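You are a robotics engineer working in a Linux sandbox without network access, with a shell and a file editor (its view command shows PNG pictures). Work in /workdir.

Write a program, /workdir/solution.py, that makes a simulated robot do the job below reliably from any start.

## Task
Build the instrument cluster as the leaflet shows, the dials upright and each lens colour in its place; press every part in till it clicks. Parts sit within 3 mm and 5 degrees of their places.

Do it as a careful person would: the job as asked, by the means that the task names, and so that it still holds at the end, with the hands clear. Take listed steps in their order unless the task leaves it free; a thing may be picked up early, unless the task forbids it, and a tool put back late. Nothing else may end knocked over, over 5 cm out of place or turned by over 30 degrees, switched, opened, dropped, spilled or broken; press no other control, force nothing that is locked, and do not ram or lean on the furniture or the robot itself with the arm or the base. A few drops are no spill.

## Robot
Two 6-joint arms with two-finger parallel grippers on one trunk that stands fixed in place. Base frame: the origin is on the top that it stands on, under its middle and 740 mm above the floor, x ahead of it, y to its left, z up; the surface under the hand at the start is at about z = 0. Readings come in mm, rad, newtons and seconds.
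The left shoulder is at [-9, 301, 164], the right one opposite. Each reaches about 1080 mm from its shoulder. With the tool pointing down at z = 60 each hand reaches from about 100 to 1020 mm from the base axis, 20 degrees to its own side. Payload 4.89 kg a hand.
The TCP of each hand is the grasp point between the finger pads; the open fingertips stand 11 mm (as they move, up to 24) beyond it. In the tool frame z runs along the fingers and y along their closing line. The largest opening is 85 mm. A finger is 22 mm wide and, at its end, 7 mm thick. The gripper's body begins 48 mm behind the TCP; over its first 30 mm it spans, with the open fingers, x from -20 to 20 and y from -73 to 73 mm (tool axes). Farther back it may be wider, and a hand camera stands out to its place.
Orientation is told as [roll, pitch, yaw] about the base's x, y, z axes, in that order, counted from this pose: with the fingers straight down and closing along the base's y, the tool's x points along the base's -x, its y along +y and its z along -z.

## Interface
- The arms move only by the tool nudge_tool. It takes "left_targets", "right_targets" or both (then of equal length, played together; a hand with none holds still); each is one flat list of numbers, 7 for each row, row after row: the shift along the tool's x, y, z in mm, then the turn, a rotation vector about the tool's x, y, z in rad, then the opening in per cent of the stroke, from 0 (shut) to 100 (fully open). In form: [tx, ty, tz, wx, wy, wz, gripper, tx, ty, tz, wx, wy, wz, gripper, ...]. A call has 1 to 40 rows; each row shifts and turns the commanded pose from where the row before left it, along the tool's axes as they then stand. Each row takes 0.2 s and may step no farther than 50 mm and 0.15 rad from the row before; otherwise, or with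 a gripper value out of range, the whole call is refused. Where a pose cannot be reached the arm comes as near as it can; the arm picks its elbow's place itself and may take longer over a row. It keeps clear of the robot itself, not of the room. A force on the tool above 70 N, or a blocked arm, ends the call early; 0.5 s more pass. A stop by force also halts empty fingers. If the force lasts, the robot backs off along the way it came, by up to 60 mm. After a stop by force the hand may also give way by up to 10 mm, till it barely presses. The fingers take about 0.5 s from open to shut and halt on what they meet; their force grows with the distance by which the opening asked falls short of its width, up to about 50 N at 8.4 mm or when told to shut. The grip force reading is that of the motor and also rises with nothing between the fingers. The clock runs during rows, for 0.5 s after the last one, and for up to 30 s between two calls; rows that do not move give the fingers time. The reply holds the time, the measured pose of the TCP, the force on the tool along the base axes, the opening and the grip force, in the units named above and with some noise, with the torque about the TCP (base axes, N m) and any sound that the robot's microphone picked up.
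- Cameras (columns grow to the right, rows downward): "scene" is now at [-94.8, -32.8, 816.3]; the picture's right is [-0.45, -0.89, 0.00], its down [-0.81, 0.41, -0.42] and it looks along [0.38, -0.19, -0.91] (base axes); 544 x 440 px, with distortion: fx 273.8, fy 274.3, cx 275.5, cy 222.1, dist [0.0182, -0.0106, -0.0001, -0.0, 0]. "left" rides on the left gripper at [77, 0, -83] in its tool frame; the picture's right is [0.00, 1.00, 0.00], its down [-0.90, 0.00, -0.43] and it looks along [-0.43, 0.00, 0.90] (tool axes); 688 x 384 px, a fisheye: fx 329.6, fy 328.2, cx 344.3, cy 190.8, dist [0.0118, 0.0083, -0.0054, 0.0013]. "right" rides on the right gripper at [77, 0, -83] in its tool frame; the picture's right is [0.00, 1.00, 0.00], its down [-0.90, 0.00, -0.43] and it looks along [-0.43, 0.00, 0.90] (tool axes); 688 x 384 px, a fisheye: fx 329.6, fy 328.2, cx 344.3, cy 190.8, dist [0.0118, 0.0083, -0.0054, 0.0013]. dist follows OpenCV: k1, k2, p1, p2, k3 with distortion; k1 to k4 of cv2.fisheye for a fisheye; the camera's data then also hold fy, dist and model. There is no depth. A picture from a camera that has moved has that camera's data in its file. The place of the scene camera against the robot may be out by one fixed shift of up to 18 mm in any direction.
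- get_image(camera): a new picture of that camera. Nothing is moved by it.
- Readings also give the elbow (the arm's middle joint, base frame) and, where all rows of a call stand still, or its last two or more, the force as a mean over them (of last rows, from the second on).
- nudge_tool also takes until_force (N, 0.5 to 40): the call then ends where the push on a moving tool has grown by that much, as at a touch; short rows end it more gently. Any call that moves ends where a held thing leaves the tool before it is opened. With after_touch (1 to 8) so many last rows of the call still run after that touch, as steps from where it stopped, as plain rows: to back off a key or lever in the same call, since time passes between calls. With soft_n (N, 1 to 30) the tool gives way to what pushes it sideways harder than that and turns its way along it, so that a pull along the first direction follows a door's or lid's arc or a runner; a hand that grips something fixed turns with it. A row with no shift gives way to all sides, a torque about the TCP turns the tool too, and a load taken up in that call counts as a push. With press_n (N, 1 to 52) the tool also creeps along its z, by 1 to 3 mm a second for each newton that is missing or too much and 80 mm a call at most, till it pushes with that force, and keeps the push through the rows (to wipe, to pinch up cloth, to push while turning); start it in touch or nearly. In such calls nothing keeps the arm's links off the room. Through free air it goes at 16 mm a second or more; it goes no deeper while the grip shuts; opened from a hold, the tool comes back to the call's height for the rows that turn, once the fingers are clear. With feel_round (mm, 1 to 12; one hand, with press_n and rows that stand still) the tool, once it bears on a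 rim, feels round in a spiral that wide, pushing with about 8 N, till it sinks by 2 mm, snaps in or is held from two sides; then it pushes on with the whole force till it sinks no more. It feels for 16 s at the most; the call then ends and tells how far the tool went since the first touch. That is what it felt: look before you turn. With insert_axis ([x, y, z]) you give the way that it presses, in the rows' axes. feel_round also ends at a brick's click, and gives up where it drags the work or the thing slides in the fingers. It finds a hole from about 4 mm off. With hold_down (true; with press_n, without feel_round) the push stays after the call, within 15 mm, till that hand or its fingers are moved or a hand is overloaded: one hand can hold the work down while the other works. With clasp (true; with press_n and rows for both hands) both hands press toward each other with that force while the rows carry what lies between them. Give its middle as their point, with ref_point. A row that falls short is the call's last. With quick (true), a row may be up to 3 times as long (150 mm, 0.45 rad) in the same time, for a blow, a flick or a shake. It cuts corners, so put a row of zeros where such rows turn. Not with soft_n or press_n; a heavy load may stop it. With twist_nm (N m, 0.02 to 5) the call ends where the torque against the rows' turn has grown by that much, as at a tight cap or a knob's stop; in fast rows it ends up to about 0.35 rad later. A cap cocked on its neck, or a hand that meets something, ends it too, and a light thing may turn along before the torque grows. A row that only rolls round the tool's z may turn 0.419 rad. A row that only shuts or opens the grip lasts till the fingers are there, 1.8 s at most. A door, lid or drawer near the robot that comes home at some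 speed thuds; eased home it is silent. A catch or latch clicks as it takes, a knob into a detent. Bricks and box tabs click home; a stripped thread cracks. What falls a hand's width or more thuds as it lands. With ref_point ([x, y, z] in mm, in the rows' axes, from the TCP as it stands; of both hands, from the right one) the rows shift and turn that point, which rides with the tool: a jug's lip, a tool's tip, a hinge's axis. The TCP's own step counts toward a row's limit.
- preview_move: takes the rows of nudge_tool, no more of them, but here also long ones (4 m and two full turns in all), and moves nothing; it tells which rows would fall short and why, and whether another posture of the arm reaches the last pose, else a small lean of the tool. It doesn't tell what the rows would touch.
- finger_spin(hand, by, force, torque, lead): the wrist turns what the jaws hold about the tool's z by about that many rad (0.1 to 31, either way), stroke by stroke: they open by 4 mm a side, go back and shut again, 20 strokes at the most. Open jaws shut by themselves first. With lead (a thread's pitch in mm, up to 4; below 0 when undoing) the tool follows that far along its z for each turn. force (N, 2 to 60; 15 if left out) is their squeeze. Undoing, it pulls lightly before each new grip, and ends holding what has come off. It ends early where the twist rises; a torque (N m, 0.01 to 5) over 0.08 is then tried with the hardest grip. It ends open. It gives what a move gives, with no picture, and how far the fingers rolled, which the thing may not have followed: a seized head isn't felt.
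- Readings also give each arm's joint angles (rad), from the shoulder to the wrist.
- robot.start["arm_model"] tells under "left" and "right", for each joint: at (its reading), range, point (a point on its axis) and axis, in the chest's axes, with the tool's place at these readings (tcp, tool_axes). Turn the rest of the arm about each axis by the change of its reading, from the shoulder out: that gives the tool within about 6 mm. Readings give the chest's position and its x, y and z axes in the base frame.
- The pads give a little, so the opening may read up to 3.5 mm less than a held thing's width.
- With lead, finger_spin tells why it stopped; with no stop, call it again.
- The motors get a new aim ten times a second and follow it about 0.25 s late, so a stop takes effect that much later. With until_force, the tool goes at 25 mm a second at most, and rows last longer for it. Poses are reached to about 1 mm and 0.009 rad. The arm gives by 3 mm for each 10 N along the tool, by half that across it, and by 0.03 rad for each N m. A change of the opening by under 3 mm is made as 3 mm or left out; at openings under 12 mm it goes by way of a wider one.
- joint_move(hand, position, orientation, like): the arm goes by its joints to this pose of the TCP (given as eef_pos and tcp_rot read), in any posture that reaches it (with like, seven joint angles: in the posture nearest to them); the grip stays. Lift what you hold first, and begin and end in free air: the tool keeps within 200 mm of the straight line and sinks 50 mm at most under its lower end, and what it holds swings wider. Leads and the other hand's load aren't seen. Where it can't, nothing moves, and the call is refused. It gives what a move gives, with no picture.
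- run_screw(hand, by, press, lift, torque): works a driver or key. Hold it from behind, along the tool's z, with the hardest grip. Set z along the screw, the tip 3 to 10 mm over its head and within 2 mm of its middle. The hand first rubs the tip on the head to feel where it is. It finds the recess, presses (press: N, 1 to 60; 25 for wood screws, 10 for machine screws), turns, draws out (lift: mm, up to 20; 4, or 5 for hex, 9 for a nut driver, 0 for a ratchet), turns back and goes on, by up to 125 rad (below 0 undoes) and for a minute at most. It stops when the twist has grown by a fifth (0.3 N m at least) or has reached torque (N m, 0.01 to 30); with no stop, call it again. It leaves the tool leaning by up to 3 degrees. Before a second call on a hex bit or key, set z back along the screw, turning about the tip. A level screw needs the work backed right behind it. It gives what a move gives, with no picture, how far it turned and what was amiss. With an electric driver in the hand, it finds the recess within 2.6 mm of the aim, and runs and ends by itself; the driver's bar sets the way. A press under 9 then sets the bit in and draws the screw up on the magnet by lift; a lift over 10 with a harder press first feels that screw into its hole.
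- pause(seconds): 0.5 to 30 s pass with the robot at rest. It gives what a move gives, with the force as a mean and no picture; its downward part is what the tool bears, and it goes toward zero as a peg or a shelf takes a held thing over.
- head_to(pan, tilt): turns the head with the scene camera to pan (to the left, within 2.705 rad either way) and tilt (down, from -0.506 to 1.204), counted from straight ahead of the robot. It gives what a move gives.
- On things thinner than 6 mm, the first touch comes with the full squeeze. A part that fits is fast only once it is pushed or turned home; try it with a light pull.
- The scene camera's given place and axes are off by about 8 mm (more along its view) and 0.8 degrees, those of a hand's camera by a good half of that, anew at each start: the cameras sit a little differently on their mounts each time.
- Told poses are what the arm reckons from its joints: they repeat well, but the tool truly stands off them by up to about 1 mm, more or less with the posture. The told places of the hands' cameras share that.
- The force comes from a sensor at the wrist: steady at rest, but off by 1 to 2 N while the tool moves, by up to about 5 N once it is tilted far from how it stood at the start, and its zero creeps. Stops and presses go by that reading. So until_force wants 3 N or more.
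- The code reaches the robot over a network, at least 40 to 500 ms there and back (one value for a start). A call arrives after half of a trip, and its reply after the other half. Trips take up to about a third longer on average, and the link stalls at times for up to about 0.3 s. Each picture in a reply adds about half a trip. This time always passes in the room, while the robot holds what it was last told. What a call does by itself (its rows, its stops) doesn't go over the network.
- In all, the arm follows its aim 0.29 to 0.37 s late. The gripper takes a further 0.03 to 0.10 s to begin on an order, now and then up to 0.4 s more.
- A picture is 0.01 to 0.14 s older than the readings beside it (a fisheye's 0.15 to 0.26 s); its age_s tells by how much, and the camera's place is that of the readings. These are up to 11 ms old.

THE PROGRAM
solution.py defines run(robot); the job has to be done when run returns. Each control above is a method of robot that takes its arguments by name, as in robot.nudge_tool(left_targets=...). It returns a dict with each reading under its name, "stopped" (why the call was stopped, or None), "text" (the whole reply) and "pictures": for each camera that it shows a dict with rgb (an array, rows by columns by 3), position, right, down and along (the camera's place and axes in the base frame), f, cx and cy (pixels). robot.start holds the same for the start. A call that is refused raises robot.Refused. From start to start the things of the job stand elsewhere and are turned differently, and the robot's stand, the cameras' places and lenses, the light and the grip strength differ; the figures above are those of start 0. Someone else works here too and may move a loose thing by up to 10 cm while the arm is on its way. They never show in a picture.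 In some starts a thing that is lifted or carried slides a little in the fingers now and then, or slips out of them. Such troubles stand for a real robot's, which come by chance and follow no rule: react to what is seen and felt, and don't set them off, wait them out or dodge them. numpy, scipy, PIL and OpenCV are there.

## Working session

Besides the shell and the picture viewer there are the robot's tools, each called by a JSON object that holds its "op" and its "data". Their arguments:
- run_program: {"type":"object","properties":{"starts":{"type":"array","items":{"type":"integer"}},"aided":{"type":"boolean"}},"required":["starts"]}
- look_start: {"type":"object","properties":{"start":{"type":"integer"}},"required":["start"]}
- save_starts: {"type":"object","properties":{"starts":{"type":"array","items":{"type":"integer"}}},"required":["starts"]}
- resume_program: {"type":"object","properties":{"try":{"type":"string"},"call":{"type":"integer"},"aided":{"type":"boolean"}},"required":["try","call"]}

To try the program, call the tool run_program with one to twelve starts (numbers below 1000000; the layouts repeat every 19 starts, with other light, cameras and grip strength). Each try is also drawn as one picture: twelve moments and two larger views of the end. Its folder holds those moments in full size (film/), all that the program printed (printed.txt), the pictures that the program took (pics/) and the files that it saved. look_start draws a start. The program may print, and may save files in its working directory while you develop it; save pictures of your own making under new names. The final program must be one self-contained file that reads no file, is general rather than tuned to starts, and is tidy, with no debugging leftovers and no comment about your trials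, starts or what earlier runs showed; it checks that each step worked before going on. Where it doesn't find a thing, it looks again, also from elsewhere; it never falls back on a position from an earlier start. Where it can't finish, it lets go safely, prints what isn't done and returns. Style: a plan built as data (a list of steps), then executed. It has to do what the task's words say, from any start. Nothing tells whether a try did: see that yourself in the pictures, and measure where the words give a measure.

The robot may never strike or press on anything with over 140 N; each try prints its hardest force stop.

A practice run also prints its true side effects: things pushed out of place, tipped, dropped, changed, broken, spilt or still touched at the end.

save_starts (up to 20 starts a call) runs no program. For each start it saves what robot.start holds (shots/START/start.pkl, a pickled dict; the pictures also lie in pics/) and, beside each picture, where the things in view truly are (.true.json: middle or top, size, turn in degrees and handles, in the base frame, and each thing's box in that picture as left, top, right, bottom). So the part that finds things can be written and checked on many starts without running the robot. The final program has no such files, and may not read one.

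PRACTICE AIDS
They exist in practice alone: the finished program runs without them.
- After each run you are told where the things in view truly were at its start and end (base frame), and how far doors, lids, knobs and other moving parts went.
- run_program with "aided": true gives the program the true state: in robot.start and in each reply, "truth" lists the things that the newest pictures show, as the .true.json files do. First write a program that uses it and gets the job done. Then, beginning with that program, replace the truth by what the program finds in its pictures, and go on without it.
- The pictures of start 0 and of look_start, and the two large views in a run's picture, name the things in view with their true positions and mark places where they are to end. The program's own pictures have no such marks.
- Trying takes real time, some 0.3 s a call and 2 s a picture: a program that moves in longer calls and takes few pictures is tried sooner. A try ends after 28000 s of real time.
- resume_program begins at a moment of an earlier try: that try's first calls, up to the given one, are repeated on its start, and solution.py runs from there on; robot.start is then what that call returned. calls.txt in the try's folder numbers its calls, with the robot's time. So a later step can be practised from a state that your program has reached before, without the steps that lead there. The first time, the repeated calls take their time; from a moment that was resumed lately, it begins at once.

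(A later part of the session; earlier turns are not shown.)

```bash
cd /workdir; cat src/e_stray.py src/f_bench.py src/g_plan.py
```

```text
# ---------------------------------------------------------------------------------------------
# Finding a part that has fallen: it may lie anywhere, and any way up
# ---------------------------------------------------------------------------------------------

UNSURE = 0.4


@dataclass
class Sighting:
    """A picture, the known parts that could be mistaken in it, and perhaps an earlier one from the same place."""
    view: View
    known: list
    before: View = None

    def evidence(self, kind, grid, height):
        """Per cell: 1 for something new of the kind's tint, UNSURE for an old thing of it, else 0; and what is in view."""
        colours, clear = self.view.flatten(grid, height)
        new = self.view.without(*(part for part in self.known if part.kind.tint == kind.tint)).flatten(grid, height)[1]
        if self.before:
            old, seen = self.before.flatten(grid, height)
            new = new * np.where(seen, ramp(np.linalg.norm((colours - old) * [0.5, 1, 1], axis=-1), 0.07, 0.14), 1)
        return np.where(clear, shade(kind.tint, colours) * (UNSURE + (1 - UNSURE) * new), UNSURE), clear


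def new_places(kind, sightings, floor):
    """Where the pictures agree best on something new of the kind's tint and size."""
    grid, strengths = Grid((-60, -820), (620, 240), 3.0), []
    heights = floor + kind.height / 2 + np.arange(0, 50, 12)
    for height in heights:
        votes = voters = 0.0
        for sighting in sightings:
            evidence, clear = sighting.evidence(kind, grid, height)
            rays = grid.points(height) - sighting.view.place
            weight = clear * ramp(-rays[..., 2] / np.linalg.norm(rays, axis=-1), 0.5, 0.8)
            votes, voters = votes + weight * ramp(evidence, UNSURE, 1), voters + weight
        strengths.append(ndimage.gaussian_filter((votes / (voters + 0.5)) ** 2, 0.7 * kind.radius / grid.cell))
    strength, level = np.max(strengths, 0), np.argmax(strengths, 0)
    peaks = np.argwhere((strength > 0.015) & (strength == ndimage.maximum_filter(strength, 15)))
    return [np.r_[grid.place(peak), heights[level[peak]]] for peak in sorted(map(tuple, peaks), key=lambda peak: -strength[peak])]


def turned_over(kind, tilt):
    """The part's frame when it is turned about its y, told from the lowest level under its middle."""
    axes = about_y(tilt)
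    return pose([-kind.height / 2 * axes[0, 2], 0, -(kind.skin @ axes[2]).min()], axes)


def toppled(kind, tilt):
    """The kind of thing that a part is while it lies tilted."""
    if not tilt:
        return kind
    own = turned_over(kind, tilt)
    skin, waist, half = carry(own, kind.skin), carry(own, kind.waist), kind.height / 2

    def solid(u, v, w):
        u, v, w = carry(inverse(own), np.column_stack([u, v, w])).T
        return kind.solid(u, v, half + np.abs(w - half))

    holds = [grip for aside, depth, lean in itertools.product((-3, 0, 3), (4, 9), (0, 0.3, -0.3, 0.55, -0.55, 0.8, 1.05))
             for grip in grips((waist[0] + aside, 0), np.ptp(skin[:, 1]), max(waist[2] - depth, 1.5), ENDWISE, [lean], lean > 1)]
    return Kind(kind.name, skin[:, 2].max(), cv2.convexHull(np.float32(skin[:, :2]))[:, 0], solid, [], [], 0, grips=holds)


@dataclass
class Stray:
    """A part's middle, the heading of its x, and its tilt about its y."""
    kind: Kind
    middle: np.ndarray
    yaw: float
    tilt: float
    misfit: float = 0.0

    @property
    def frame(self):
        axes = about_z(self.yaw) @ about_y(self.tilt)
        return pose(self.middle - self.kind.height / 2 * axes[:, 2], axes)

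    def parts(self):
        """The stray as a part in a level frame; in several, if its heading makes no difference."""
        standing = abs((about_y(self.tilt) @ self.kind.upright[2, :3])[2]) > 0.97
        kind, own = toppled(self.kind, self.tilt), turned_over(self.kind, self.tilt)
        place = (self.frame @ inverse(own))[:3, 3]
        return [Part(kind, pose(place, about_z(self.yaw + turn)), 1.0) for turn in (ANY_YAW[12:] if self.tilt and standing else [0])]


def fit_stray(kind, place, sightings, bench):
    """Turn and shift a part until it rests on something and sticks out of its outline in no picture."""
    grid = Grid.around(place, kind.radius + 45, 0.5)
    maps, eyes = [], []
    for sighting in sightings:
        evidence, clear = sighting.evidence(kind, grid, place[2])
        if clear[tuple(grid.index(place))] and apart(place, sighting.view.place) < 1.3 * (sighting.view.place[2] - place[2]):
            sure, maybe = (ndimage.distance_transform_edt(evidence < least, grid.cell) for least in (0.65, UNSURE / 2))
            maps.append(ndimage.gaussian_filter(np.minimum(sure, maybe + 0.5 + 0.03 * sure), 1))
            eyes.append([sighting.view.place])
    if len(maps) < 2:
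        return None
    maps, eyes = np.array(maps), np.array(eyes)

    def misses(x):
        skin = carry(Stray(kind, x[:3], x[3] / 20, x[4] / 20).frame, kind.skin)
        rays = skin - eyes
        cells = (eyes[..., :2] + rays[..., :2] * (place[2] - eyes[..., 2:]) / rays[..., 2:] - grid.low) / grid.cell
        layers = np.broadcast_to(np.arange(len(maps))[:, None], cells.shape[:2])
        outside = ndimage.map_coordinates(maps, [layers, cells[..., 0], cells[..., 1]], order=1, mode="nearest")
        support = min(skin[:, 2].min() - bench.floor, bench.distance(skin).min())
        return np.r_[outside.ravel() / np.sqrt(outside.size), 0.2 * support]

    tilts = np.arange(-2, 5) * np.pi / 4 if kind.waist else [0]
    best = min((least_squares(misses, np.r_[place, 20 * yaw, 20 * tilt], diff_step=1e-4, max_nfev=20)
                for yaw, tilt in itertools.product(ANY_YAW[::3], tilts)), key=lambda solved: solved.cost)
    axis = about_z(best.x[3] / 20) @ about_y(best.x[4] / 20) @ kind.upright[2, :3]
    tilt = np.arccos(axis[2]) - np.arccos(kind.upright[2, 2])
    yaw = np.arctan2(axis[1], axis[0]) if kind.waist else best.x[3] / 20
    return Stray(kind, best.x[:3], yaw, tilt, np.sqrt(2 * best.cost))


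def shows_face(dial, views):
    """Whether a fallen dial's needle shows at the end that is taken for its face."""
    rays = [carry(inverse(dial.frame), view.place) for view in views]
    return any(needle(view, dial)[1] > 0.04 for view, ray in zip(views, rays) if ray[2] > 0.5 * np.linalg.norm(ray))


# ---------------------------------------------------------------------------------------------
# What is on the bench, and how much room it leaves
# ---------------------------------------------------------------------------------------------

MAP = Grid((-120, -860), (780, 300), 5.0)
LEAFLET_SLOPE = 1.6
SURE = 0.6


def margined(radii):
    return radii + 0.6 * np.clip(radii - 5, 0, 12)


class Bench:
    """Fixed things (housing, rack, parts put in), loose parts, and the rest as nameless clutter.

    Hints are doubtful sightings: worth a closer look if no sure one is left, but no obstacles."""

    def __init__(self):
        self.floor, self.fixed, self.loose, self.hints = 0.0, [], [], []
        self.heights = self.clutter = None

    def notice(self, views, middle=None, half=300.0):
        """Bring the loose parts up to date round a place, or else under each picture's camera; give those seen."""
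        views = [view.without(self.fixed[0]) for view in views]
        seen = [(part.score - apart(part.place, view.place) / 1500, part)
                for view, kind in itertools.product(views, LOOSE_KINDS)
                for part in recognise(view, kind, view.place + [40, 0, 0] if middle is None else middle, half, self.floor)]
        old = [(part.score - 0.1, part) for part in self.loose + self.hints
               if not any(new.kind is part.kind and new.score > SURE and new.overlaps(part) for _, new in seen)]
        kept = []
        for _, part in sorted(seen + old, key=lambda pair: -pair[0] - (pair[1].score > SURE)):
            if not any(part.overlaps(other) for other in self.fixed + kept) and not any(is_gone(view, part) for view in views):
                kept.append(part)
        self.loose, self.hints = [part for part in kept if part.score > SURE], [part for part in kept if part.score <= SURE]
        if self.clutter is not None:
            self.heap_up(self.heights * ~self.shadow([0, 0, 1e6]))
        return [part for _, part in seen if part in self.loose]

    def best(self, kind):
        return max((part for part in self.loose + self.hints if part.kind is kind), key=lambda part: part.score, default=None)

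    def forget(self, part):
        self.loose, self.hints = ([other for other in parts if other is not part] for parts in (self.loose, self.hints))

    def shadow(self, eye):
        """Mask of the map's cells that known things hide from an eye."""
        mask = np.zeros(MAP.points().shape[:2], np.uint8)
        for part in self.fixed + self.loose:
            rays = carry(part.frame, part.kind.shape[:, :3]) - eye
            cells = MAP.index(eye + rays * (self.floor - eye[2]) / rays[:, 2:])
            cv2.fillConvexPoly(mask, cv2.convexHull(np.int32(cells[:, ::-1])), 1)
        return ndimage.binary_dilation(mask, iterations=2)

    def map_clutter(self, views):
        """Whatever is neither bench nor known is taken for a heap; wide paper at the back for a leaflet."""
        bare = strange = paper = np.zeros(MAP.points().shape[:2], bool)
        for view in views:
            channels, clear = view.flatten(MAP, self.floor)
            unknown = clear & ~self.shadow(view.place)
            bare = bare | clear & (shade("bench", channels) > 0.5)
            strange, paper = strange | unknown, paper | unknown & (shade("grey", channels) > 0.5)
        strange = ndimage.binary_opening(strange & ~bare, np.ones((2, 2)))
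        heaps = np.minimum(strange * 10 + 1.6 * ndimage.distance_transform_edt(strange, MAP.cell), 60)
        behind = MAP.points()[..., 0] > self.fixed[0].place[0] + 100
        leaflets = np.maximum.accumulate(ndimage.binary_opening(paper & strange & behind, np.ones((2, 12))), 0)
        self.heap_up(np.clip(LEAFLET_SLOPE * MAP.cell * np.cumsum(leaflets, 0), heaps, 290))

    def heap_up(self, heights):
        if not np.array_equal(heights, self.heights):
            solid = heights[..., None] > np.arange(0, 400, MAP.cell)
            self.heights, self.clutter = heights, ndimage.distance_transform_edt(~solid, MAP.cell) - MAP.cell / 2

    def distance(self, points, but=None):
        """How far each point is from the nearest thing but one, exact up to some 60 mm."""
        cells = (points - [*MAP.low, self.floor]) / MAP.cell
        result = ndimage.map_coordinates(self.clutter, cells.T, order=1, mode="nearest")
        for part in self.fixed + self.loose:
            near = np.linalg.norm(points - part.place, axis=1) < part.kind.radius + 70
            if near.any() and part is not but:
                result[near] = np.minimum(result[near], part.distance(points[near]))
        return result

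    def room(self, shape, but=None):
        """The least room round a set of balls. Fingertips may come near the bench; large balls keep a margin."""
        return (np.minimum(self.distance(shape[:, :3], but), shape[:, 2] - self.floor + 4.5) - margined(shape[:, 3])).min()


# ---------------------------------------------------------------------------------------------
# The plan, as the leaflet shows it, and the choice of grips and ways
# ---------------------------------------------------------------------------------------------

@dataclass(eq=False)
class Step:
    """One part to put in: the leaflet's picture, the place in the housing's frame, the underside's height, the push."""
    picture: int
    kind: Kind
    where: str
    place: tuple
    height: float
    push: float
    keyed: bool = False
    hover: float = 15.0
    hides: bool = False


LENS_ROW = [ORANGE_LENS, GREEN_LENS, BLUE_LENS, RED_LENS, ORANGE_LENS]
PLAN = [
    *(Step(1, BULB, f"socket {n + 1}", SOCKETS[n], 20.0, 42) for n in (4, 3, 2, 1, 0)),
    Step(2, SPEEDOMETER, "the left well", LEFT_WELL, 15.5, 48, keyed=True),
    Step(2, FUEL_GAUGE, "the right well", RIGHT_WELL, 15.5, 48, keyed=True),
    Step(3, COVER, "the housing", (0, 0), 21.5, 48, keyed=True, hover=30, hides=True),
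    Step(4, LARGE_BEZEL, "the left window", LEFT_WELL, 43.5, 45),
    Step(4, SMALL_BEZEL, "the right window", RIGHT_WELL, 43.5, 45),
    *(Step(5, LENS_ROW[n], f"hole {n + 1}", SOCKETS[n], 42.5, 35) for n in (1, 3, 0, 2, 4)),
]
AMPLE_ROOM, AMPLE_FREEDOM, SURE_FREEDOM = 5.0, 40.0, 32.0
GIVE = 16.0
TAKING, LETTING_GO = (5, 8, 14), (4, 7, 11)


@dataclass(eq=False)
class Stance:
    """A grip on a part: the tool's pose, its way up, the fingers' opening, their room and the arm's own freedom."""
    part: Part
    grip: Grip
    tool: np.ndarray
    way_up: np.ndarray
    opening: float
    room: float
    freedom: float
    score: float

    def above(self, height):
        return shifted(self.tool, height * self.way_up)

    @property
    def lookout(self):
        """From where the camera sees the part."""
        return shifted(self.above(45), -25 * self.tool[:3, 2])


def load_shape(kind, grip):
    return placed(inverse(grip.hold), kind.shape)


def righted(kind, tilt, grip):
    """The least tilt to which a held stray can be turned and still be set down, and the grip as it is then."""
    inside = inverse(turned_over(kind, tilt)) @ grip.hold
    for left in np.linspace(0, tilt, 21):
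        hold = turned_over(kind, left) @ inside
        hand = placed(hold, gripper_shape(grip.width + LETTING_GO[-1]))
        if -hold[2, 2] > 0.45 and (hand[:, 2] - margined(hand[:, 3])).min() > 1:
            break
    return left, Grip(hold, grip.width, 0.0, False)


class Planner:
    def __init__(self, linkage, bench):
        self.linkage, self.bench, self.tried, self.rested = linkage, bench, [], []

    def stance(self, part, grip, gapes=TAKING, give=0.0):
        """Rate a grip on a part, with the best of the openings; None if the arm cannot stand so.

        To push, the arm must be free to aim lower than it stands, by as much as it gives."""
        gapes, but = (gapes, None) if grip.drag is None else ((0,), part)
        tool, shape = part.frame @ grip.hold, gripper_shape(grip.width + gapes[-1])
        freedom = min(self.linkage.room(shifted(tool, -give * UP), shape), AMPLE_FREEDOM)
        if freedom <= 0 or self.bench.room(self.linkage.links(tool)[1]) < 3:
            return None
        for way_up in (UP, tool[:3, 2] / tool[2, 2]):
            higher = self.linkage.room(shifted(tool, 45 * way_up), shape)
            if higher > min(freedom - 1, 10):
                break
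        freedom = min(freedom, higher)
        if freedom <= 0:
            return None
        room, gape = max((min(self.bench.room(placed(tool, gripper_shape(grip.width + gape)), but),
                              gape / 2 or AMPLE_ROOM, AMPLE_ROOM), gape) for gape in gapes)
        failures = sum(other.grip.width == grip.width and np.linalg.norm(other.tool[:3, 3] - tool[:3, 3]) < 10
                       and np.linalg.norm(turn_between(other.tool, tool)) < 0.3 for other in self.tried)
        score = (room + freedom / 10 - 3 * abs(grip.lean) - 2 * grip.edge - 4 * failures
                 - 0.1 * abs(self.linkage.posture(tool)[5]))
        return Stance(part, grip, tool, way_up, grip.width + gape, room, freedom, score)

    def ranked(self, pairs, gapes=TAKING, give=0.0):
        stances = (self.stance(part, grip, gapes, give) for part, grip in pairs)
        return sorted((stance for stance in stances if stance and stance.room > -0.5), key=lambda stance: -stance.score)

    def picks(self, part, fits):
        return self.ranked((part, grip) for grip in part.kind.grips if grip.fits == fits)

    def presses(self, part, leans=LEANS[:5], give=GIVE):
        """Stances with the fingertips on top of a part."""
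        point, height, opening = part.kind.top
        top = inverse(part.frame) @ pose(carry(part.frame, point) + height * UP)
        return self.ranked([(part, replace(grip, hold=top @ grip.hold, drag=np.zeros(3)))
                            for grip in grips((0, 0), opening, 0, ANY_YAW, leans, rise=0.01)], give=give)

    def drags(self, part):
        """Stances to draw a hemmed-in part to where the fingers have room; a bulb slides only endwise."""
        stances, outline = self.presses(part, LEANS, 0.0), carry(part.frame, part.kind.shape[:, :3])
        least = min(self.bench.distance(outline, part).min(), 2) - 1.5
        for length, yaw in itertools.product((20, 40, 70), ENDWISE if part.kind is BULB else ANY_YAW[::2]):
            drag = length * heading(part.yaw + yaw)
            if self.bench.distance(np.linspace(outline, outline + drag, 8).reshape(-1, 3), part).min() < least:
                continue
            frame, part.frame = part.frame, shifted(part.frame, drag)
            roomy = any(stance.room > 3 and stance.freedom > 20 for stance in self.picks(part, False))
            ends = [self.stance(part, stance.grip) for stance in stances[:12]] if roomy else []
            part.frame = frame
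            for stance in [stance for stance, end in zip(stances, ends) if end and end.room > 2][:3]:
                yield replace(stance, grip=replace(stance.grip, drag=drag))

    def seats(self, step, grip):
        """The stances in which a part, held so, is home; best first."""
        frames = [self.bench.fixed[0].frame @ pose([*step.place, step.height], about_z(yaw)) @ step.kind.upright
                  for yaw in ([0.0] if step.keyed else ANY_YAW)]
        return self.ranked([(Part(step.kind, frame), grip) for frame in frames], LETTING_GO, GIVE)

    def takes(self, step, part):
        """Stances to take a part in: first those that serve to put it in, the cramped ones last."""
        def serves(stance):
            return not stance.grip.fits or any(seat.room > 0.3 and seat.freedom > SURE_FREEDOM
                                               for seat in self.seats(step, stance.grip))

        direct = self.picks(part, True)
        best = [stance for stance in direct if stance.room >= 2.4 and not self.tried]
        yield from filter(serves, best)
        others = sorted((stance for stance in direct + self.picks(part, False) if stance not in best),
                        key=lambda stance: -stance.score - stance.grip.fits)
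        good = [stance for stance in others if stance.room >= 1.2 and stance.score > 0][:12]
        yield from filter(serves, good)
        yield from itertools.islice(self.drags(part), 9)
        yield from filter(serves, (stance for stance in others if stance not in good))

    def rescues(self, stray, parts):
        """Stances to take a stray in; the farther it can then be righted, the better."""
        def worth(stance):
            left = abs(righted(stray.kind, stray.tilt, stance.grip)[0]) if stray.tilt else 0
            return stance.score - 6 * left - 2 * (left > 0) - 10 * (stance.room < 1.2)

        return sorted(self.ranked((part, grip) for part in parts for grip in part.kind.grips), key=worth, reverse=True)

    def rests(self, kind, grip, near):
        """Stances to lay a held part down in, where it can be taken again with a grip that fits."""
        spots = Grid((140, -600), (460, 100), 20.0).points(self.bench.floor).reshape(-1, 3)
        free = self.bench.distance(spots + 3 * UP) - min(kind.radius, 55)
        reach = np.linalg.norm((spots - self.linkage.shoulder)[:, :2], axis=1)
        cost = 0.15 * np.maximum(340 - reach, 0) + 0.03 * np.linalg.norm(spots - near, axis=1) - np.minimum(free, 45)
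        cost += 25 * (cdist(spots, np.reshape(self.rested, (-1, 3))) < 70).sum(1)
        for index in (index for index in np.argsort(cost) if free[index] > 6):
            parts = [Part(kind, pose(spots[index], about_z(yaw)), 1.0) for yaw in ANY_YAW[::2]]
            parts = [part for part in parts if self.bench.distance(carry(part.frame, kind.shape[:, :3])).min() > 6]
            for stance in self.ranked([(part, grip) for part in parts], LETTING_GO):
                again = (self.stance(stance.part, other, (14,)) for other in kind.grips if other.fits)
                if stance.room > 3 and any(other and other.room > 4 and other.freedom > SURE_FREEDOM for other in again):
                    yield stance

    def ways(self, start, goal, shape, loaded):
        """Ways up, across and down to the goal that keep clear of everything; the lowest first.

        A load follows the lie of the land, so that it has not far to fall."""
        def underside(tool):
            ends = placed(tool, shape)
            return (ends[:, 2] - ends[:, 3]).min() - self.bench.floor

        def raised(tool, height):
            return shifted(tool, (height - underside(tool)) * UP)

        def stretched(tool):
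            return self.linkage.tool(np.maximum(self.linkage.posture(tool), [-np.inf, 300] + [-np.inf] * 4))

        def clear(tool):
            return (self.bench.room(np.vstack([placed(tool, shape), self.linkage.links(tool)[1]])) > 8
                    and self.linkage.room(tool, shape) > 0)

        ramps = -25 * np.maximum(np.abs(np.arange(-8, 9)) - 1, 0)
        for roundabout, least in itertools.product((False, True), (18 if loaded else 40, 60, 120)):
            corners = [start, stretched(start), stretched(goal), goal] if roundabout else [start, goal]
            track = [start] + [tool for ends in zip(corners, corners[1:]) for tool in self.linkage.swing(*ends)]
            lows = [max(least, 0 if loaded and 0 < k < len(track) - 1 else underside(tool)) for k, tool in enumerate(track)]
            heights = [next((low + more for more in (0, 8, 18, 28, 40, 55, 80, 130) if clear(raised(tool, low + more))), low)
                       for tool, low in zip(track, lows)]
            way = list(map(raised, track, ndimage.grey_dilation(np.array(heights, float), structure=ramps, mode="nearest")))
            if all(map(clear, way)):
                yield [way[0], *way, way[-1], goal]
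```

```bash
cd /workdir; cat src/h_work.py
```

```text
# ---------------------------------------------------------------------------------------------
# Doing the work
# ---------------------------------------------------------------------------------------------

CAMERA_PLACE, CAMERA_AXIS = np.array([77.0, 0.0, -83.0]), np.array([-0.43, 0.0, 0.903])
SURVEY = [(420, -480), (420, -250), (420, -20), (240, 0), (120, -10), (90, -200), (240, -250), (240, -480), (130, -570)]
SURVEY_SHIFTS = [(0, 0), (30, 50), (-20, -40)]
HOUSING_LOOKS = [(0, 0.1, 230), (0, 0.45, 180), (0.8, 0.6, 210), (1.57, 0, 190), (1.2, 0.3, 200),
                 (0, -0.15, 200), (-0.8, 0.6, 210), (-1.57, 0, 190), (-1.2, 0.3, 200)]
STRAY_LOOKS = [(0, 0.3, 170), (0, -0.3, 170), (1.3, -0.3, 170), (2.5, -0.3, 170), (-1.3, -0.3, 170), (-2.5, -0.3, 170),
               (0, 0.9, 190)]
PARKED_REACH, PARKED_HEIGHT = 280, 640
TRIES = 12
HARDEST_PUSH = 52


def aimed(camera_place, axes):
    return pose(camera_place - axes @ CAMERA_PLACE, axes)


def overhead(place):
    """Poses with the camera straight over a place."""
    return [aimed(place + 190 * UP, attitude(yaw, lean)) for lean in (0.25, 0.5) for yaw in (0, 0.8, -0.8, 1.6)]


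class Assembler:
    def __init__(self, robot):
        self.robot, self.hand, self.linkage = robot, Hand(robot, "right"), Linkage(robot.start, "right")
        self.camera, self.bench = Camera(), Bench()
        self.planner = Planner(self.linkage, self.bench)
        self.kind = self.grip = self.width = None
        self.done, self.astray, self.memories, self.surveys_left = {}, set(), [], []

    # Moving and looking

    def shape(self):
        if self.grip:
            return np.vstack([gripper_shape(self.grip.width), load_shape(self.kind, self.grip)])
        return gripper_shape(self.hand.opening)

    def lost(self):
        return self.grip and self.hand.width < 0.5 * self.width

    def move(self, *goals, **options):
        if not self.hand.move(*goals, **options):
            raise Trouble(self.hand.stopped)

    def go(self, goal, then=()):
        """Move to the goal, if there is a way and the poses after it can be reached too."""
        if not self.grip and self.bench.room(placed(goal, self.shape())) < 3:
            return False
        for way in itertools.islice(self.planner.ways(self.hand.aim, goal, self.shape(), bool(self.grip)), 3):
            if self.hand.can_go([*way, *then]):
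                self.move(*way, step=20 if self.grip else 45, rest=1)
                return True
        return False

    def touch(self, by):
        """Move slowly until something resists."""
        self.hand.move(shifted(self.hand.aim, by), step=3, until_force=5)

    def push(self, force, by=0.0, rest=9, **options):
        """Bear straight down with this force, standing still or going along."""
        down = [float(share) for share in -self.hand.aim[2, :3]]
        self.hand.move(shifted(self.hand.aim, by), step=3, rest=rest, press_n=force, insert_axis=down, **options)

    def ease_off(self):
        self.hand.move(self.hand.pose, step=3)

    def rise(self, height):
        """Go straight up; coming off a thing may stop the first move."""
        goal = shifted(self.hand.aim, height * UP)
        if not self.hand.move(goal, step=10):
            self.hand.move(goal, step=10)

    def look(self):
        self.move(self.hand.aim)
        tool = self.hand.pose
        shape = np.vstack([*self.linkage.links(tool), self.linkage.others, placed(tool, gripper_shape(round(self.hand.width)))])
        return View(self.robot.get_image(camera="right")["pictures"]["right"], tool, self.camera, shape)

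    def look_round(self, place, looks):
        """Pictures of a place from those sides (yaw, lean, distance) that can be reached."""
        self.hand.opening = STROKE
        tools = [aimed(place - distance * attitude(yaw, lean) @ CAMERA_AXIS, attitude(yaw, lean)) for yaw, lean, distance in looks]
        return [self.look() for tool in tools if self.go(tool)]

    def survey(self, shift):
        """Pictures of the whole bench from above."""
        self.move(shifted(self.hand.aim, max(0, 130 - self.hand.aim[2, 3]) * UP), opening=STROKE)
        views = []
        for place in SURVEY:
            way = self.linkage.swing(self.hand.aim, aimed(np.r_[np.add(place, shift), 330], attitude(0, 0.25)))
            if self.hand.can_go(way):
                self.move(*way, rest=1)
                views.append(self.look())
        return views

    def park_left_arm(self):
        """Fold the idle arm up out of the way. It does not pan, so that its shoulder sweeps over nothing."""
        hand, linkage = Hand(self.robot, "left"), Linkage(self.robot.start, "left")
        posture = linkage.posture(hand.pose)
        posture[1:3] = PARKED_REACH, PARKED_HEIGHT
        raised = shifted(hand.pose, 100 * UP)
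        if not hand.move(raised, *linkage.swing(raised, linkage.tool(posture)), rest=1):
            raise Trouble("the left arm does not get out of the way")
        self.linkage.others = np.vstack([HEAD_POST, linkage.links(hand.pose)[0]])

    def prepare(self):
        """Find the housing, calibrate the camera on it and map the bench."""
        self.park_left_arm()
        views = self.survey(SURVEY_SHIFTS[0])
        housing = self.find(HOUSING, views, np.array([320.0, -280.0]), 200)
        self.bench.fixed = [housing]
        refine(housing, views, (8, 5))
        self.bench.map_clutter(views)
        close = self.look_round(housing.place + 15 * UP, HOUSING_LOOKS)
        if refine(housing, views + close, (14, 9, 5, 3, 2, 2), calibrate=True) < 0.4:
            raise Trouble("the housing does not look as it should")
        self.bench.floor = housing.place[2]
        self.bench.fixed.append(self.find(RACK, views, housing.place - [110, 0, 0], 80))
        refine(self.bench.fixed[1], views)
        self.bench.notice(views)
        self.bench.map_clutter(views + close)
        self.remember(views + close)

    def remember(self, views):
        """Keep pictures to compare later ones with, should a part fall."""
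        self.memories += [(view.without(*self.bench.loose), list(self.bench.fixed)) for view in views]

    def find(self, kind, views, middle, half):
        nearest = sorted(views, key=lambda view: apart(view.place, middle))[:4]
        found = [part for view in nearest for part in candidates(view, kind, middle, half, self.bench.floor, 0.2)]
        if not found:
            raise Trouble(f"the {kind.name} is not to be seen")
        return max(found, key=lambda part: part.score)

    # Taking a part

    def seek(self, kind):
        if not self.bench.best(kind) and self.surveys_left:
            self.bench.notice(self.survey(self.surveys_left.pop(0)))
        if not self.bench.best(kind):
            self.astray.add(kind)
            raise Trouble("it is not to be seen")
        return self.bench.best(kind)

    def sight(self, part):
        """Look for a part where it was: from here, and if that leaves a doubt, from straight above it."""
        def find_again():
            view = self.look()
            seen = [new for new in self.bench.notice([view], part.place, 110) if new.kind is part.kind]
            return next((new for new in seen if new.overlaps(part)), None), is_gone(view, part)

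        found, gone = find_again()
        if not found and not gone and any(self.go(tool) for tool in overhead(part.place)):
            found, gone = find_again()
        if not found:
            self.bench.forget(part)
        return found

    def approach(self, step):
        """Come over a part and look at it until the grip chosen still suits what the picture shows."""
        part = None
        for _ in range(5):
            part = part or self.seek(step.kind)
            self.hand.opening = 70.0
            stance = next((stance for stance in itertools.islice(self.planner.takes(step, part), 40)
                           if self.go(stance.lookout, then=[stance.above(40), stance.tool])), None)
            if not stance:
                self.bench.forget(part)
                raise Trouble("the hand cannot get at it")
            part = self.sight(part)
            now = part and self.planner.stance(part, stance.grip)
            if now and now.room > min(stance.room - 1, 2) and np.linalg.norm(turn_between(now.tool, stance.tool)) < 0.3:
                if apart(self.hand.aim[:3, 3], stance.lookout[:3, 3]) < 3 or self.go(now.lookout):
                    return now
        raise Trouble("it is never where it was seen")

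    def come_down(self, stance):
        above = stance.above(stance.part.kind.height + 8)
        self.planner.tried.append(stance)
        self.move(stance.above(45), opening=stance.opening)
        self.move(above, rest=1)
        self.hand.settle(above, inverse(stance.grip.hold)[:3, 3], np.clip(stance.room / 5, 0.4, 1.0))
        self.touch((stance.tool[2, 3] - self.hand.pose[2, 3]) * stance.way_up)
        if self.hand.pose[2, 3] > stance.tool[2, 3] + 2.5:
            raise Trouble("the fingers came down on something")

    def drag(self, stance):
        self.come_down(stance)
        self.push(8, rest=5)
        self.push(8, by=stance.grip.drag, rest=1)
        self.ease_off()
        self.rise(20)
        stance.part.frame = shifted(stance.part.frame, stance.grip.drag)

    def take(self, stance, tolerance=2.5):
        part, grip = stance.part, stance.grip
        self.come_down(stance)
        self.move(self.hand.aim, opening=0, rest=1)
        width = self.hand.width
        if abs(width - grip.width) > tolerance:
            if width > 3:
                self.doubt(part)
            self.move(self.hand.aim, opening=stance.opening, rest=1)
            self.move(stance.above(30), step=10)
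            raise Trouble(f"the fingers closed to {width:.0f} mm instead of {grip.width:.0f}")
        inside = inverse(self.hand.pose) @ part.frame
        inside[1, 3] = inverse(grip.hold)[1, 3]
        self.kind, self.grip, self.width = part.kind, Grip(inverse(inside), grip.width, grip.lean, grip.fits), width
        self.bench.forget(part)
        self.planner.tried.clear()
        self.draw_clear()

    def draw_clear(self):
        """Draw the load from under the overhang of the arm's base before it is lifted."""
        outward = (placed(self.hand.aim, self.shape())[:, :3] - self.linkage.shoulder) * [1, 1, 0]
        distances = np.linalg.norm(outward, axis=1)
        lacking = BASE_OVERHANG + 6 - distances.min()
        if lacking > 0:
            raised = shifted(self.hand.aim, 2 * UP)
            self.move(raised, shifted(raised, lacking * outward[distances.argmin()] / distances.min()), step=8)

    # Putting it down or in

    def lower(self, stances, hover):
        """Go over the first of the stances that can be reached, and down till something touches."""
        for stance in itertools.islice(stances, 12):
            above = shifted(stance.tool, hover * UP)
            if self.go(above, then=[shifted(stance.tool, -GIVE * UP)]):
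                self.hand.settle(above, inverse(stance.grip.hold)[:3, 3])
                self.touch(-(hover + 4) * UP)
                if self.lost():
                    raise Trouble("it slipped out of the fingers")
                return stance
        raise Trouble("the hand cannot get there")

    def release(self, stance):
        self.move(self.hand.aim, opening=stance.opening, rest=1)
        self.kind = self.grip = None
        self.rise(25)

    def lay_down(self):
        stance = self.lower(self.planner.rests(self.kind, self.grip, self.hand.aim[:3, 3]), 12)
        self.release(stance)
        self.bench.loose.append(stance.part)
        self.planner.rested.append(stance.part.place)
        return stance.part

    def put_in(self, step):
        """Feel the held part into its place and push; give the part as it stands, and whether it clicked."""
        clicks = self.hand.clicks
        stance = self.lower(self.planner.seats(step, self.grip), step.hover)
        self.push(step.push, feel_round=4)
        if self.hand.clicks == clicks:
            self.push(HARDEST_PUSH)
        self.ease_off()
        if self.hand.clicks == clicks and self.hand.pose[2, 3] > stance.tool[2, 3] + 3:
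            raise Trouble("it does not enter")
        self.release(stance)
        return stance.part, self.hand.clicks > clicks

    def press_home(self, part):
        """Push a part that stands in its place with the fingertips; tell whether it is home then."""
        clicks = self.hand.clicks
        self.move(self.hand.aim, opening=part.kind.top[2], rest=1)
        stance = self.lower(self.planner.presses(part), 14)
        self.push(HARDEST_PUSH)
        self.ease_off()
        self.rise(4)
        self.touch(-8 * UP)
        proud = self.hand.pose[2, 3] - stance.tool[2, 3]
        self.rise(25)
        return self.hand.clicks > clicks or abs(proud) < 1.2

    # Getting back a part that fell or did not go in

    def doubt(self, part):
        """It is no longer known how this part lies."""
        self.bench.forget(part)
        self.astray.update(step.kind for step in PLAN if step.kind.name == part.kind.name)

    def locate(self, kind):
        """Go over the bench again to see what is new, and look at that from all sides."""
        self.hand.opening = STROKE
        again = [(self.look(), before, fixed) for before, fixed in self.memories if self.go(before.tool)]
        trusted = [part for part in self.bench.loose if part.kind is kind]
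        self.bench.notice([view for view, _, _ in again[:len(SURVEY)]])
        self.bench.loose = [part for part in self.bench.loose if part.kind is not kind or any(map(part.overlaps, trusted))]
        known = self.bench.fixed + self.bench.loose
        sightings = [Sighting(view, [part for part in known if part not in fixed], before) for view, before, fixed in again]
        for place in new_places(kind, sightings, self.bench.floor)[:3]:
            self.bench.loose.append(Part(kind, pose(place)))
            close = self.look_round(place, STRAY_LOOKS)
            self.bench.loose.pop()
            stray = fit_stray(kind, place, sightings + [Sighting(view, known) for view in close], self.bench)
            if stray and stray.misfit < 1.0:
                if kind.needle and not shows_face(stray, close):
                    stray.yaw, stray.tilt = stray.yaw + np.pi, np.pi - stray.tilt
                if abs(stray.tilt) < 0.2 or not kind.waist:
                    stray.tilt = 0.0
                return stray, close
        self.astray.remove(kind)
        raise Trouble("it is not to be found")

    def retrieve(self, kind):
        """Bring a stray to a free place on the bench and turn it right way up, or as far as one grip allows."""
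        stray, views = self.locate(kind)
        parts = stray.parts()
        if not stray.tilt and abs(parts[0].place[2] - self.bench.floor) < 3:
            if any(part.kind is kind for part in self.bench.notice(views, stray.middle, 10)):
                return self.astray.remove(kind)
        self.bench.loose.append(parts[0])
        try:
            self.hand.opening = 70.0
            stance = next((stance for stance in self.planner.rescues(stray, parts)[:30]
                           if self.go(stance.above(45), then=[stance.tool])), None)
            if not stance:
                raise Trouble("the hand cannot get at it")
            self.take(stance, tolerance=6)
        finally:
            self.bench.forget(parts[0])
        if stray.tilt:
            left, self.grip = righted(kind, stray.tilt, self.grip)
            self.kind = toppled(kind, left)
        self.doubt(self.lay_down())

    # The steps of the plan

    def fit(self, step):
        stance = self.approach(step)
        if stance.grip.drag is not None:
            return self.drag(stance)
        self.take(stance)
        if not self.grip.fits:
            return self.lay_down()
        pops = self.hand.pops
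        part, clicked = self.put_in(step)
        self.astray.add(step.kind)
        if (not clicked or self.hand.pops > pops) and not self.press_home(part):
            raise Trouble("it did not click")
        self.astray.remove(step.kind)
        self.bench.fixed.append(part)
        self.done[step] = part
        if self.hand.pops > pops:
            for other, neighbour in list(self.done.items())[:-1]:
                if other.picture == step.picture and not self.press_home(neighbour):
                    self.bench.fixed.remove(self.done.pop(other))
                    self.doubt(neighbour)
        if step.hides:
            del self.memories[len(SURVEY):]
            self.remember(self.look_round(self.bench.fixed[0].place + 30 * UP, HOUSING_LOOKS[:4]))

    def carry_out(self, step):
        self.surveys_left, self.planner.rested = list(SURVEY_SHIFTS), []
        for _ in range(TRIES):
            try:
                if self.grip:
                    self.doubt(self.lay_down())
                elif step.kind in self.astray:
                    self.retrieve(step.kind)
                elif self.surveys_left or self.bench.best(step.kind):
                    self.fit(step)
            except Trouble as trouble:
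                print(f"The {step.kind.name} for {step.where}: {trouble}.")
                if self.lost():
                    self.kind = self.grip = None
                    self.astray.add(step.kind)
                self.rise(30)
            if step in self.done:
                return
        raise Trouble(f"the {step.kind.name} would not go into {step.where}")

    def withdraw(self):
        """Let go of what is still held, as low as it will go, and take the hand clear."""
        if self.grip:
            self.touch(-self.hand.aim[2, 3] * UP)
            self.hand.move(self.hand.aim, opening=self.grip.width + 8, rest=1)
        self.rise(max(0, 180 - self.hand.aim[2, 3]))


def run(robot):
    assembler = Assembler(robot)
    try:
        assembler.prepare()
        while len(assembler.done) < len(PLAN):
            assembler.carry_out(next(step for step in PLAN if step not in assembler.done))
    except (Trouble, robot.Refused) as trouble:
        print(f"Stopped: {trouble}.")
    assembler.withdraw()
    for step in PLAN:
        if step not in assembler.done:
            print(f"Not done: the {step.kind.name} is not in {step.where}.")
```

```bash
cd /workdir; cat dev/t_log.py dev/resume.sh dev/build.sh dev/lg.sh; cat dev/data.py; cat dev/ed.py; ls runs | tail -30
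```

```text
import pickle, time, re
DEV = dict(pics=True); RESUME = None
plain_run = run
def run(robot):
    log = open('log.txt', 'w'); rec = []; states = {}; state = dict(n=0, clock=0, truth=None)
    def L(*a): print('%4d %5.0f' % (state['n'], state['clock']), *a, file=log, flush=True)
    class R:
        start = robot.start; Refused = robot.Refused
        def __getattr__(s, name):
            def f(**k):
                r = getattr(robot, name)(**k); state['n'] += 1; state['clock'] = r.get('clock', state['clock'])
                if name == 'get_image':
                    state['truth'] = r.get('truth'); h = A.hand
                    rec.append(dict(n=state['n'], tool=h.pose, pic=r['pictures'][k['camera']], truth=r.get('truth'), width=h.width, tag=state.pop('tag', 'look'),
                                    kind=A.kind and A.kind.name, hold=A.grip and A.grip.hold, mount=A.camera.mount))
                elif name == 'nudge_tool':
                    snd = re.findall(r'heard[^\n]*', r['text']); opt = {x: y for x, y in k.items() if 'targets' not in x and x != 'insert_axis'}
                    if r['stopped'] or snd or 'press_n' in opt:
                        L('   ', opt, np.round(r['right_eef_pos'], 1), 'F', np.round(r['right_wrist_force']), 'w', r['right_grip_width'], snd, (r['stopped'] or '')[:150])
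                elif name == 'preview_move' and 'every row is in reach' not in r['text']:
                    L('    preview:', r['text'][:130].replace('\n', ' '))
                return r
            return f
    if RESUME:
        R.start = dict(RESUME['start'], **robot.start); state['n'] = RESUME['n']
    A = Assembler(R())
    import builtins; globals()['print'] = lambda *a, file=None, flush=True: builtins.print(*a, file=file, flush=True) or file or L('  SAY', *a)
    def peek(tag, kind, frame):
        if not state['truth'] or not DEV['pics']: return
        state['tag'] = tag; A.robot.get_image(camera='right'); t = state['truth']; t = t['things'] if isinstance(t, dict) else t
        h = 6 if kind is BULB else kind.height / 2; c = carry(frame, [0, 0, h]); t = [x for x in t or [] if kind.name in x['name']]
        if t:
            x = min(t, key=lambda x: np.linalg.norm(np.array(x['centre']) - c))
            L('   ', tag, 'truth-belief', np.round(np.array(x['centre']) - c, 1), 'z', x['foot_top_z'], 'yaw', x['yaw'], 'bel', round(np.degrees(np.arctan2(frame[1, 0], frame[0, 0]))), 'w', A.hand.width)
    def wrap_(name, after=None, before=None):
        f = getattr(A, name)
        def g(*a, **k):
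            if before: before(*a)
            r = f(*a, **k)
            if after: after(r, *a)
            return r
        setattr(A, name, g)
    D = lambda u: 'at %s az%d lean%.2f w%d fit%d edge%d room%.1f free%d' % (str(u.part.place.round().astype(int)) + ('' if u.grip.drag is None else ' DRAG%s' % u.grip.drag.round()), np.degrees(np.arctan2(u.tool[1, 1], u.tool[0, 1])) - 90, u.grip.lean, u.grip.width, u.grip.fits, u.grip.edge, u.room, u.freedom)
    held = lambda: A.hand.pose @ inverse(A.grip.hold)
    def save(st):
        L('STEP', st.kind.name, st.where); b = A.bench; ser = lambda ps: [(p.kind.name, p.frame, p.score) for p in ps]
        states[state['n']] = dict(step=PLAN.index(st), cam=(A.camera.mount, A.camera.tints), floor=b.floor, fixed=ser(b.fixed), loose=ser(b.loose), hints=ser(b.hints), done=[(PLAN.index(k), b.fixed.index(p)) for k, p in A.done.items()], heights=b.heights.astype('f2'), aim=A.hand.aim, opening=A.hand.opening, shoulder=A.linkage.shoulder, others=A.linkage.others)
    wrap_('carry_out', before=save)
    wrap_('approach', lambda r, *a: L('  take', D(r), 'score %.2f' % r.part.score))
    wrap_('take', lambda r, *a: (L('  gripped', A.hand.width), DEV.get('all') and peek('gripped', A.kind, held())))
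    wrap_('lower', lambda r, *a: L('  lowered', D(r), 'miss', (A.hand.pose[:3, 3] - r.tool[:3, 3]).round(1)))
    wrap_('press_home', lambda r, p: L('  PRESS_HOME', p.kind.name, r))
    wrap_('release', lambda r, u: DEV.get('all') and peek('released', u.part.kind, u.part.frame), lambda u: L('  release miss', (held()[:3, 3] - u.part.place).round(1), 'F', A.hand.force.round()))
    st0 = A.hand.settle
    def settle(goal, point, *a):
        m = []; mv = A.hand.move
        def rec_(*x, **k):
            m.append((*(carry(goal, point) - carry(A.hand.pose, point))[:2].round(1), *(turn_between(A.hand.pose, goal) * 1000).round())); return mv(*x, **k)
        A.hand.move = rec_
        try: st0(goal, point, *a)
        finally: del A.hand.move
        DEV.setdefault('settle', []).append(m); pickle.dump(DEV['settle'], open('settle.pkl', 'wb'))
    A.hand.settle = settle
    wrap_('recover', before=lambda: L('  RECOVER'))
    wrap_('survey', before=lambda *a: L('  SURVEY'))
    try: main(A)
    finally:
        pickle.dump(rec, open('rec.pkl', 'wb')); pickle.dump(states, open('states.pkl', 'wb')); print('calls', state['n'], 'clock', state['clock'], 'cpu', round(time.process_time()))
def restore(A):
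    S = RESUME; K = {k.name: k for k in LOOSE_KINDS + [HOUSING, RACK]}; b = A.bench; de = lambda ps: [Part(K[n], f, s) for n, f, s in ps]
    A.camera.mount, A.camera.tints = S['cam']; b.floor = S['floor']; b.fixed, b.loose, b.hints = de(S['fixed']), de(S['loose']), de(S['hints'])
    b.heap_up(S['heights'].astype(float)); A.hand.aim, A.hand.opening, A.linkage.shoulder = S['aim'], S['opening'], S['shoulder']
    A.linkage.others = S.get('others', HEAD_POST)
    A.done = {PLAN[k]: b.fixed[i] for k, i in S.get('done', [])}
def main(A):
    global Assembler
    if RESUME: restore(A); A.prepare = lambda: None
    del PLAN[DEV.get('last', 99):]
    Assembler = lambda robot: A
    plain_run(A.robot)
#!/bin/bash
# resume.sh RUN CALL [LASTSTEP] [extra file]
cd /workdir; python3 - "$@" <<'P'
import sys,glob,pickle,base64,zlib
d=sorted(glob.glob('runs/'+sys.argv[1]+'*'))[-1]; S=pickle.load(open(d+'/states.pkl','rb'))[int(sys.argv[2])]; S['n']=int(sys.argv[2])
st=pickle.load(open('shots/0/start.pkl','rb')); S['start']={k:st[k] for k in ('arm_model','chest position','chest axes')}
open('/tmp/res.py','w').write("import base64,zlib\nRESUME=pickle.loads(zlib.decompress(base64.b64decode(%r)))\n"%base64.b64encode(zlib.compress(pickle.dumps(S)))+("DEV['last']=%s\n"%sys.argv[3] if len(sys.argv)>3 else ''))
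P
dev/build.sh dev/t_log.py /tmp/res.py $4
#!/bin/bash
cd /workdir
cat src/*.py > dev/prog.py
if [ -n "$1" ]; then cat dev/prog.py "$@" > solution.py; else cp dev/prog.py solution.py; fi
python3 -m py_compile solution.py && wc -l solution.py
#!/bin/bash
# lg.sh RUN : condensed log
for d in /workdir/runs/$1*; do echo "== $d"; sed -e 's/stopped in row [0-9]* (right hand): //; s/the force on the tool changed.*/TOUCH/; s/it sank and bears.*/SANK/; s/truth-belief/t-b/; s/   */ /g; s/; the commanded.*//' $d/log.txt | awk '/preview:/{n++; if(n>2) next} !/preview:/{if(n>2) print "   ("n" previews)"; n=0} {print}' | cut -c1-200; done
import glob,pickle,json,os,sys
from prog import *
from tools import save,grid as tile
START=pickle.load(open('/workdir/shots/0/start.pkl','rb')); LK=Linkage(START,"right")
def survey_runs(): return {int(f.split('start')[1].split('/')[0]):f for f in sorted(glob.glob('/workdir/runs/01[345]_*/survey.pkl'))}
def mkview(T,p,mount,w=85):
    return View(p,T,mount,np.vstack([*LK.links(T),HEAD_POST,placed(T,gripper_shape(w))]))
def survey(s):
    o=pickle.load(open(survey_runs()[s],'rb')); m=Camera(); V=[mkview(T,p,m) for T,p,_ in o]; tr={}
    for _,_,t in o:
        t=t['things'] if isinstance(t,dict) else t
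        for x in t: tr[(x['name'],tuple(x['centre']))]=x
    return V,list(tr.values())
def u8(a): return np.clip(a,0,255).astype(np.uint8)
def up(a): return np.ascontiguousarray(a[::-1,::-1])
def close(s,run='016'):
    o=pickle.load(open(f'/workdir/runs/{run}_start{s}/close.pkl','rb')); m=Camera(); tr={}
    for _,_,t,_ in o:
        t=t['things'] if isinstance(t,dict) else t
        for x in t: tr[(x['name'],tuple(x['centre']))]=x
    return [(mkview(T,p,m),tag,T) for T,p,_,tag in o],list(tr.values())
KINDS={k.name:k for k in (BULB,SPEEDOMETER,FUEL_GAUGE,LARGE_BEZEL,SMALL_BEZEL,ORANGE_LENS,GREEN_LENS,BLUE_LENS,RED_LENS,COVER)}
def kind_of(n): return KINDS.get(n.replace('warning ','').replace('cluster ',''))
def true_part(t):
    k=kind_of(t['name']); cen=np.array(t['centre'],float); a=np.radians(t['yaw']+90)
    if k.needle: cen-=2*heading(a)
    if k is COVER: cen-=heading(a)
    if k is BULB: a-=np.pi/2
    return Part(k,pose([cen[0],cen[1],t['foot_top_z'][0]],about_z(a)))
def vis(v,mode='cool'):
    c=v.channels
    if mode=='cool': return u8(np.dstack([128+c[...,1]*200]*3))
    l=c[...,0]+4.75; d=c[...,1]-0.42; g=c[...,2]+0.05; r=np.stack([-d/2-g/3,2*g/3,d/2-g/3],-1); e=np.exp(r); return u8(e/e.mean(-1,keepdims=True)*np.exp(l)[...,None]-6)
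def overlay(v,p,size=300,span=4,mode='cool',mag=1.25):
    pts=np.vstack([r.outline(carry(inverse(p.frame),v.place)) for r in p.kind.rims]); px=v.project(carry(p.frame,pts))
    c=(px.max(0)+px.min(0))/2; h=(px.max(0)-px.min(0)).max()/2*mag
    g=np.stack(np.meshgrid(np.linspace(-h,h,size),np.linspace(-h,h,size)),-1)+c
    im=cv2.remap(vis(v,mode),g.astype('f4'),None,cv2.INTER_CUBIC); f=lambda q:tuple(int(x) for x in ((q-c+h)/(2*h)*(size-1)).round())
    for q in px: cv2.circle(im,f(q),1,(255,0,0),-1)
    for q in trace(v,p,span)[1]: cv2.circle(im,f(q),1,(0,255,0),-1)
    return up(im)
def calibrated(s):
    V,tr=close(s); H=candidates(V[3][0],HOUSING,np.array([330,-250.]),60)[0]
    refine(H,[v for v,tag,_ in V if tag=='survey'],(6,4)); sh=refine(H,[v for v,tag,_ in V if tag in('survey','housing')],(14,9,5,3,2,2),True)
    return V,tr,H,sh
def prep_file(s):
    return sorted(glob.glob(f'/workdir/runs/*_start{s}/prep.pkl'))[-1]
def prep(s):
    """views (calibrated), truth, housing"""
    o=pickle.load(open(prep_file(s),'rb')); m=Camera(); V=[mkview(x[0],x[1],m,round(x[3])) for x in o]; tr={}
    for x in o:
        t=x[2]; t=t['things'] if isinstance(t,dict) else t
        for y in t or []: tr[(y['name'],tuple(y['centre']))]=y
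    a=Assembler.__new__(Assembler); a.bench=Bench(); f=f'/tmp/cal{s}.pkl'
    if os.path.exists(f): m.mount,F,RF=pickle.load(open(f,'rb'))
    else:
        H=a.find(HOUSING,V[:9],np.array([320.,-280]),200); refine(H,V[:9],(8,5)); refine(H,V,(14,9,5,3,2,2),True); F=H.frame; a.bench.floor=F[2,3]
        R=a.find(RACK,V[:9],H.place-[110,0,0],80); refine(R,V[:9]); RF=R.frame; pickle.dump((m.mount,F,RF),open(f,'wb'))
    a.bench.floor=F[2,3]; a.bench.fixed=[Part(HOUSING,F),Part(RACK,RF)]
    return V,list(tr.values()),a.bench
def rec(run):
    d=sorted(glob.glob('/workdir/runs/'+run+'*'))[-1]; return pickle.load(open(d+'/rec.pkl','rb'))
def rviews(R):
    m=Camera(); V=[mkview(r['tool'],r['pic'],m,round(r['width'])) for r in R]; m.mount=R[-1]['mount']; return V
def things(r):
    t=r['truth']; return (t['things'] if isinstance(t,dict) else t) or []
def sheet(ims,n):
    ims=list(ims); ims+=[ims[0]*0]*(-len(ims)%n); cv2.imwrite('/workdir/pics/a.png',np.vstack([np.hstack(ims[i:i+n]) for i in range(0,len(ims),n)])[...,::-1])
def bench_of(run,n):
    d=sorted(glob.glob('/workdir/runs/'+run+'*'))[-1]; S=pickle.load(open(d+'/states.pkl','rb'))[n]; K={k.name:k for k in LOOSE_KINDS+[HOUSING,RACK]}; b=Bench(); de=lambda ps:[Part(K[n],f,s) for n,f,s in ps]
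    b.floor=S['floor']; b.fixed,b.loose,b.hints=de(S['fixed']),de(S['loose']),de(S['hints']); b.heap_up(S['heights'].astype(float)); return b,S
LKL=Linkage(START,"left"); LK.others=np.vstack([HEAD_POST,LKL.links(LKL.tool([-0.55,280,640,0,0,0.5]))[0]])
def sub(f,a,b,n=1):
    f='/workdir/src/'+f if '/' not in f else f
    s=open(f).read(); assert s.count(a)>=1,(f,a); open(f,'w').write(s.replace(a,b,n))
def cut(f,a,b,new):
    f='/workdir/src/'+f if '/' not in f else f
    s=open(f).read(); i=s.index(a); j=s.index(b,i+1) if b else len(s); open(f,'w').write(s[:i]+new+s[j:])
027_start70
027_start71
028_start65
029_start65
030_start72
030_start73
030_start74
030_start75
030_start76
030_start77
030_start78
030_start79
030_start80
031_start19
031_start20
031_start21
031_start22
031_start23
031_start24
031_start25
032_start20
033_start100
033_start82
033_start83
033_start84
033_start85
033_start89
033_start90
033_start96
034_start85
```

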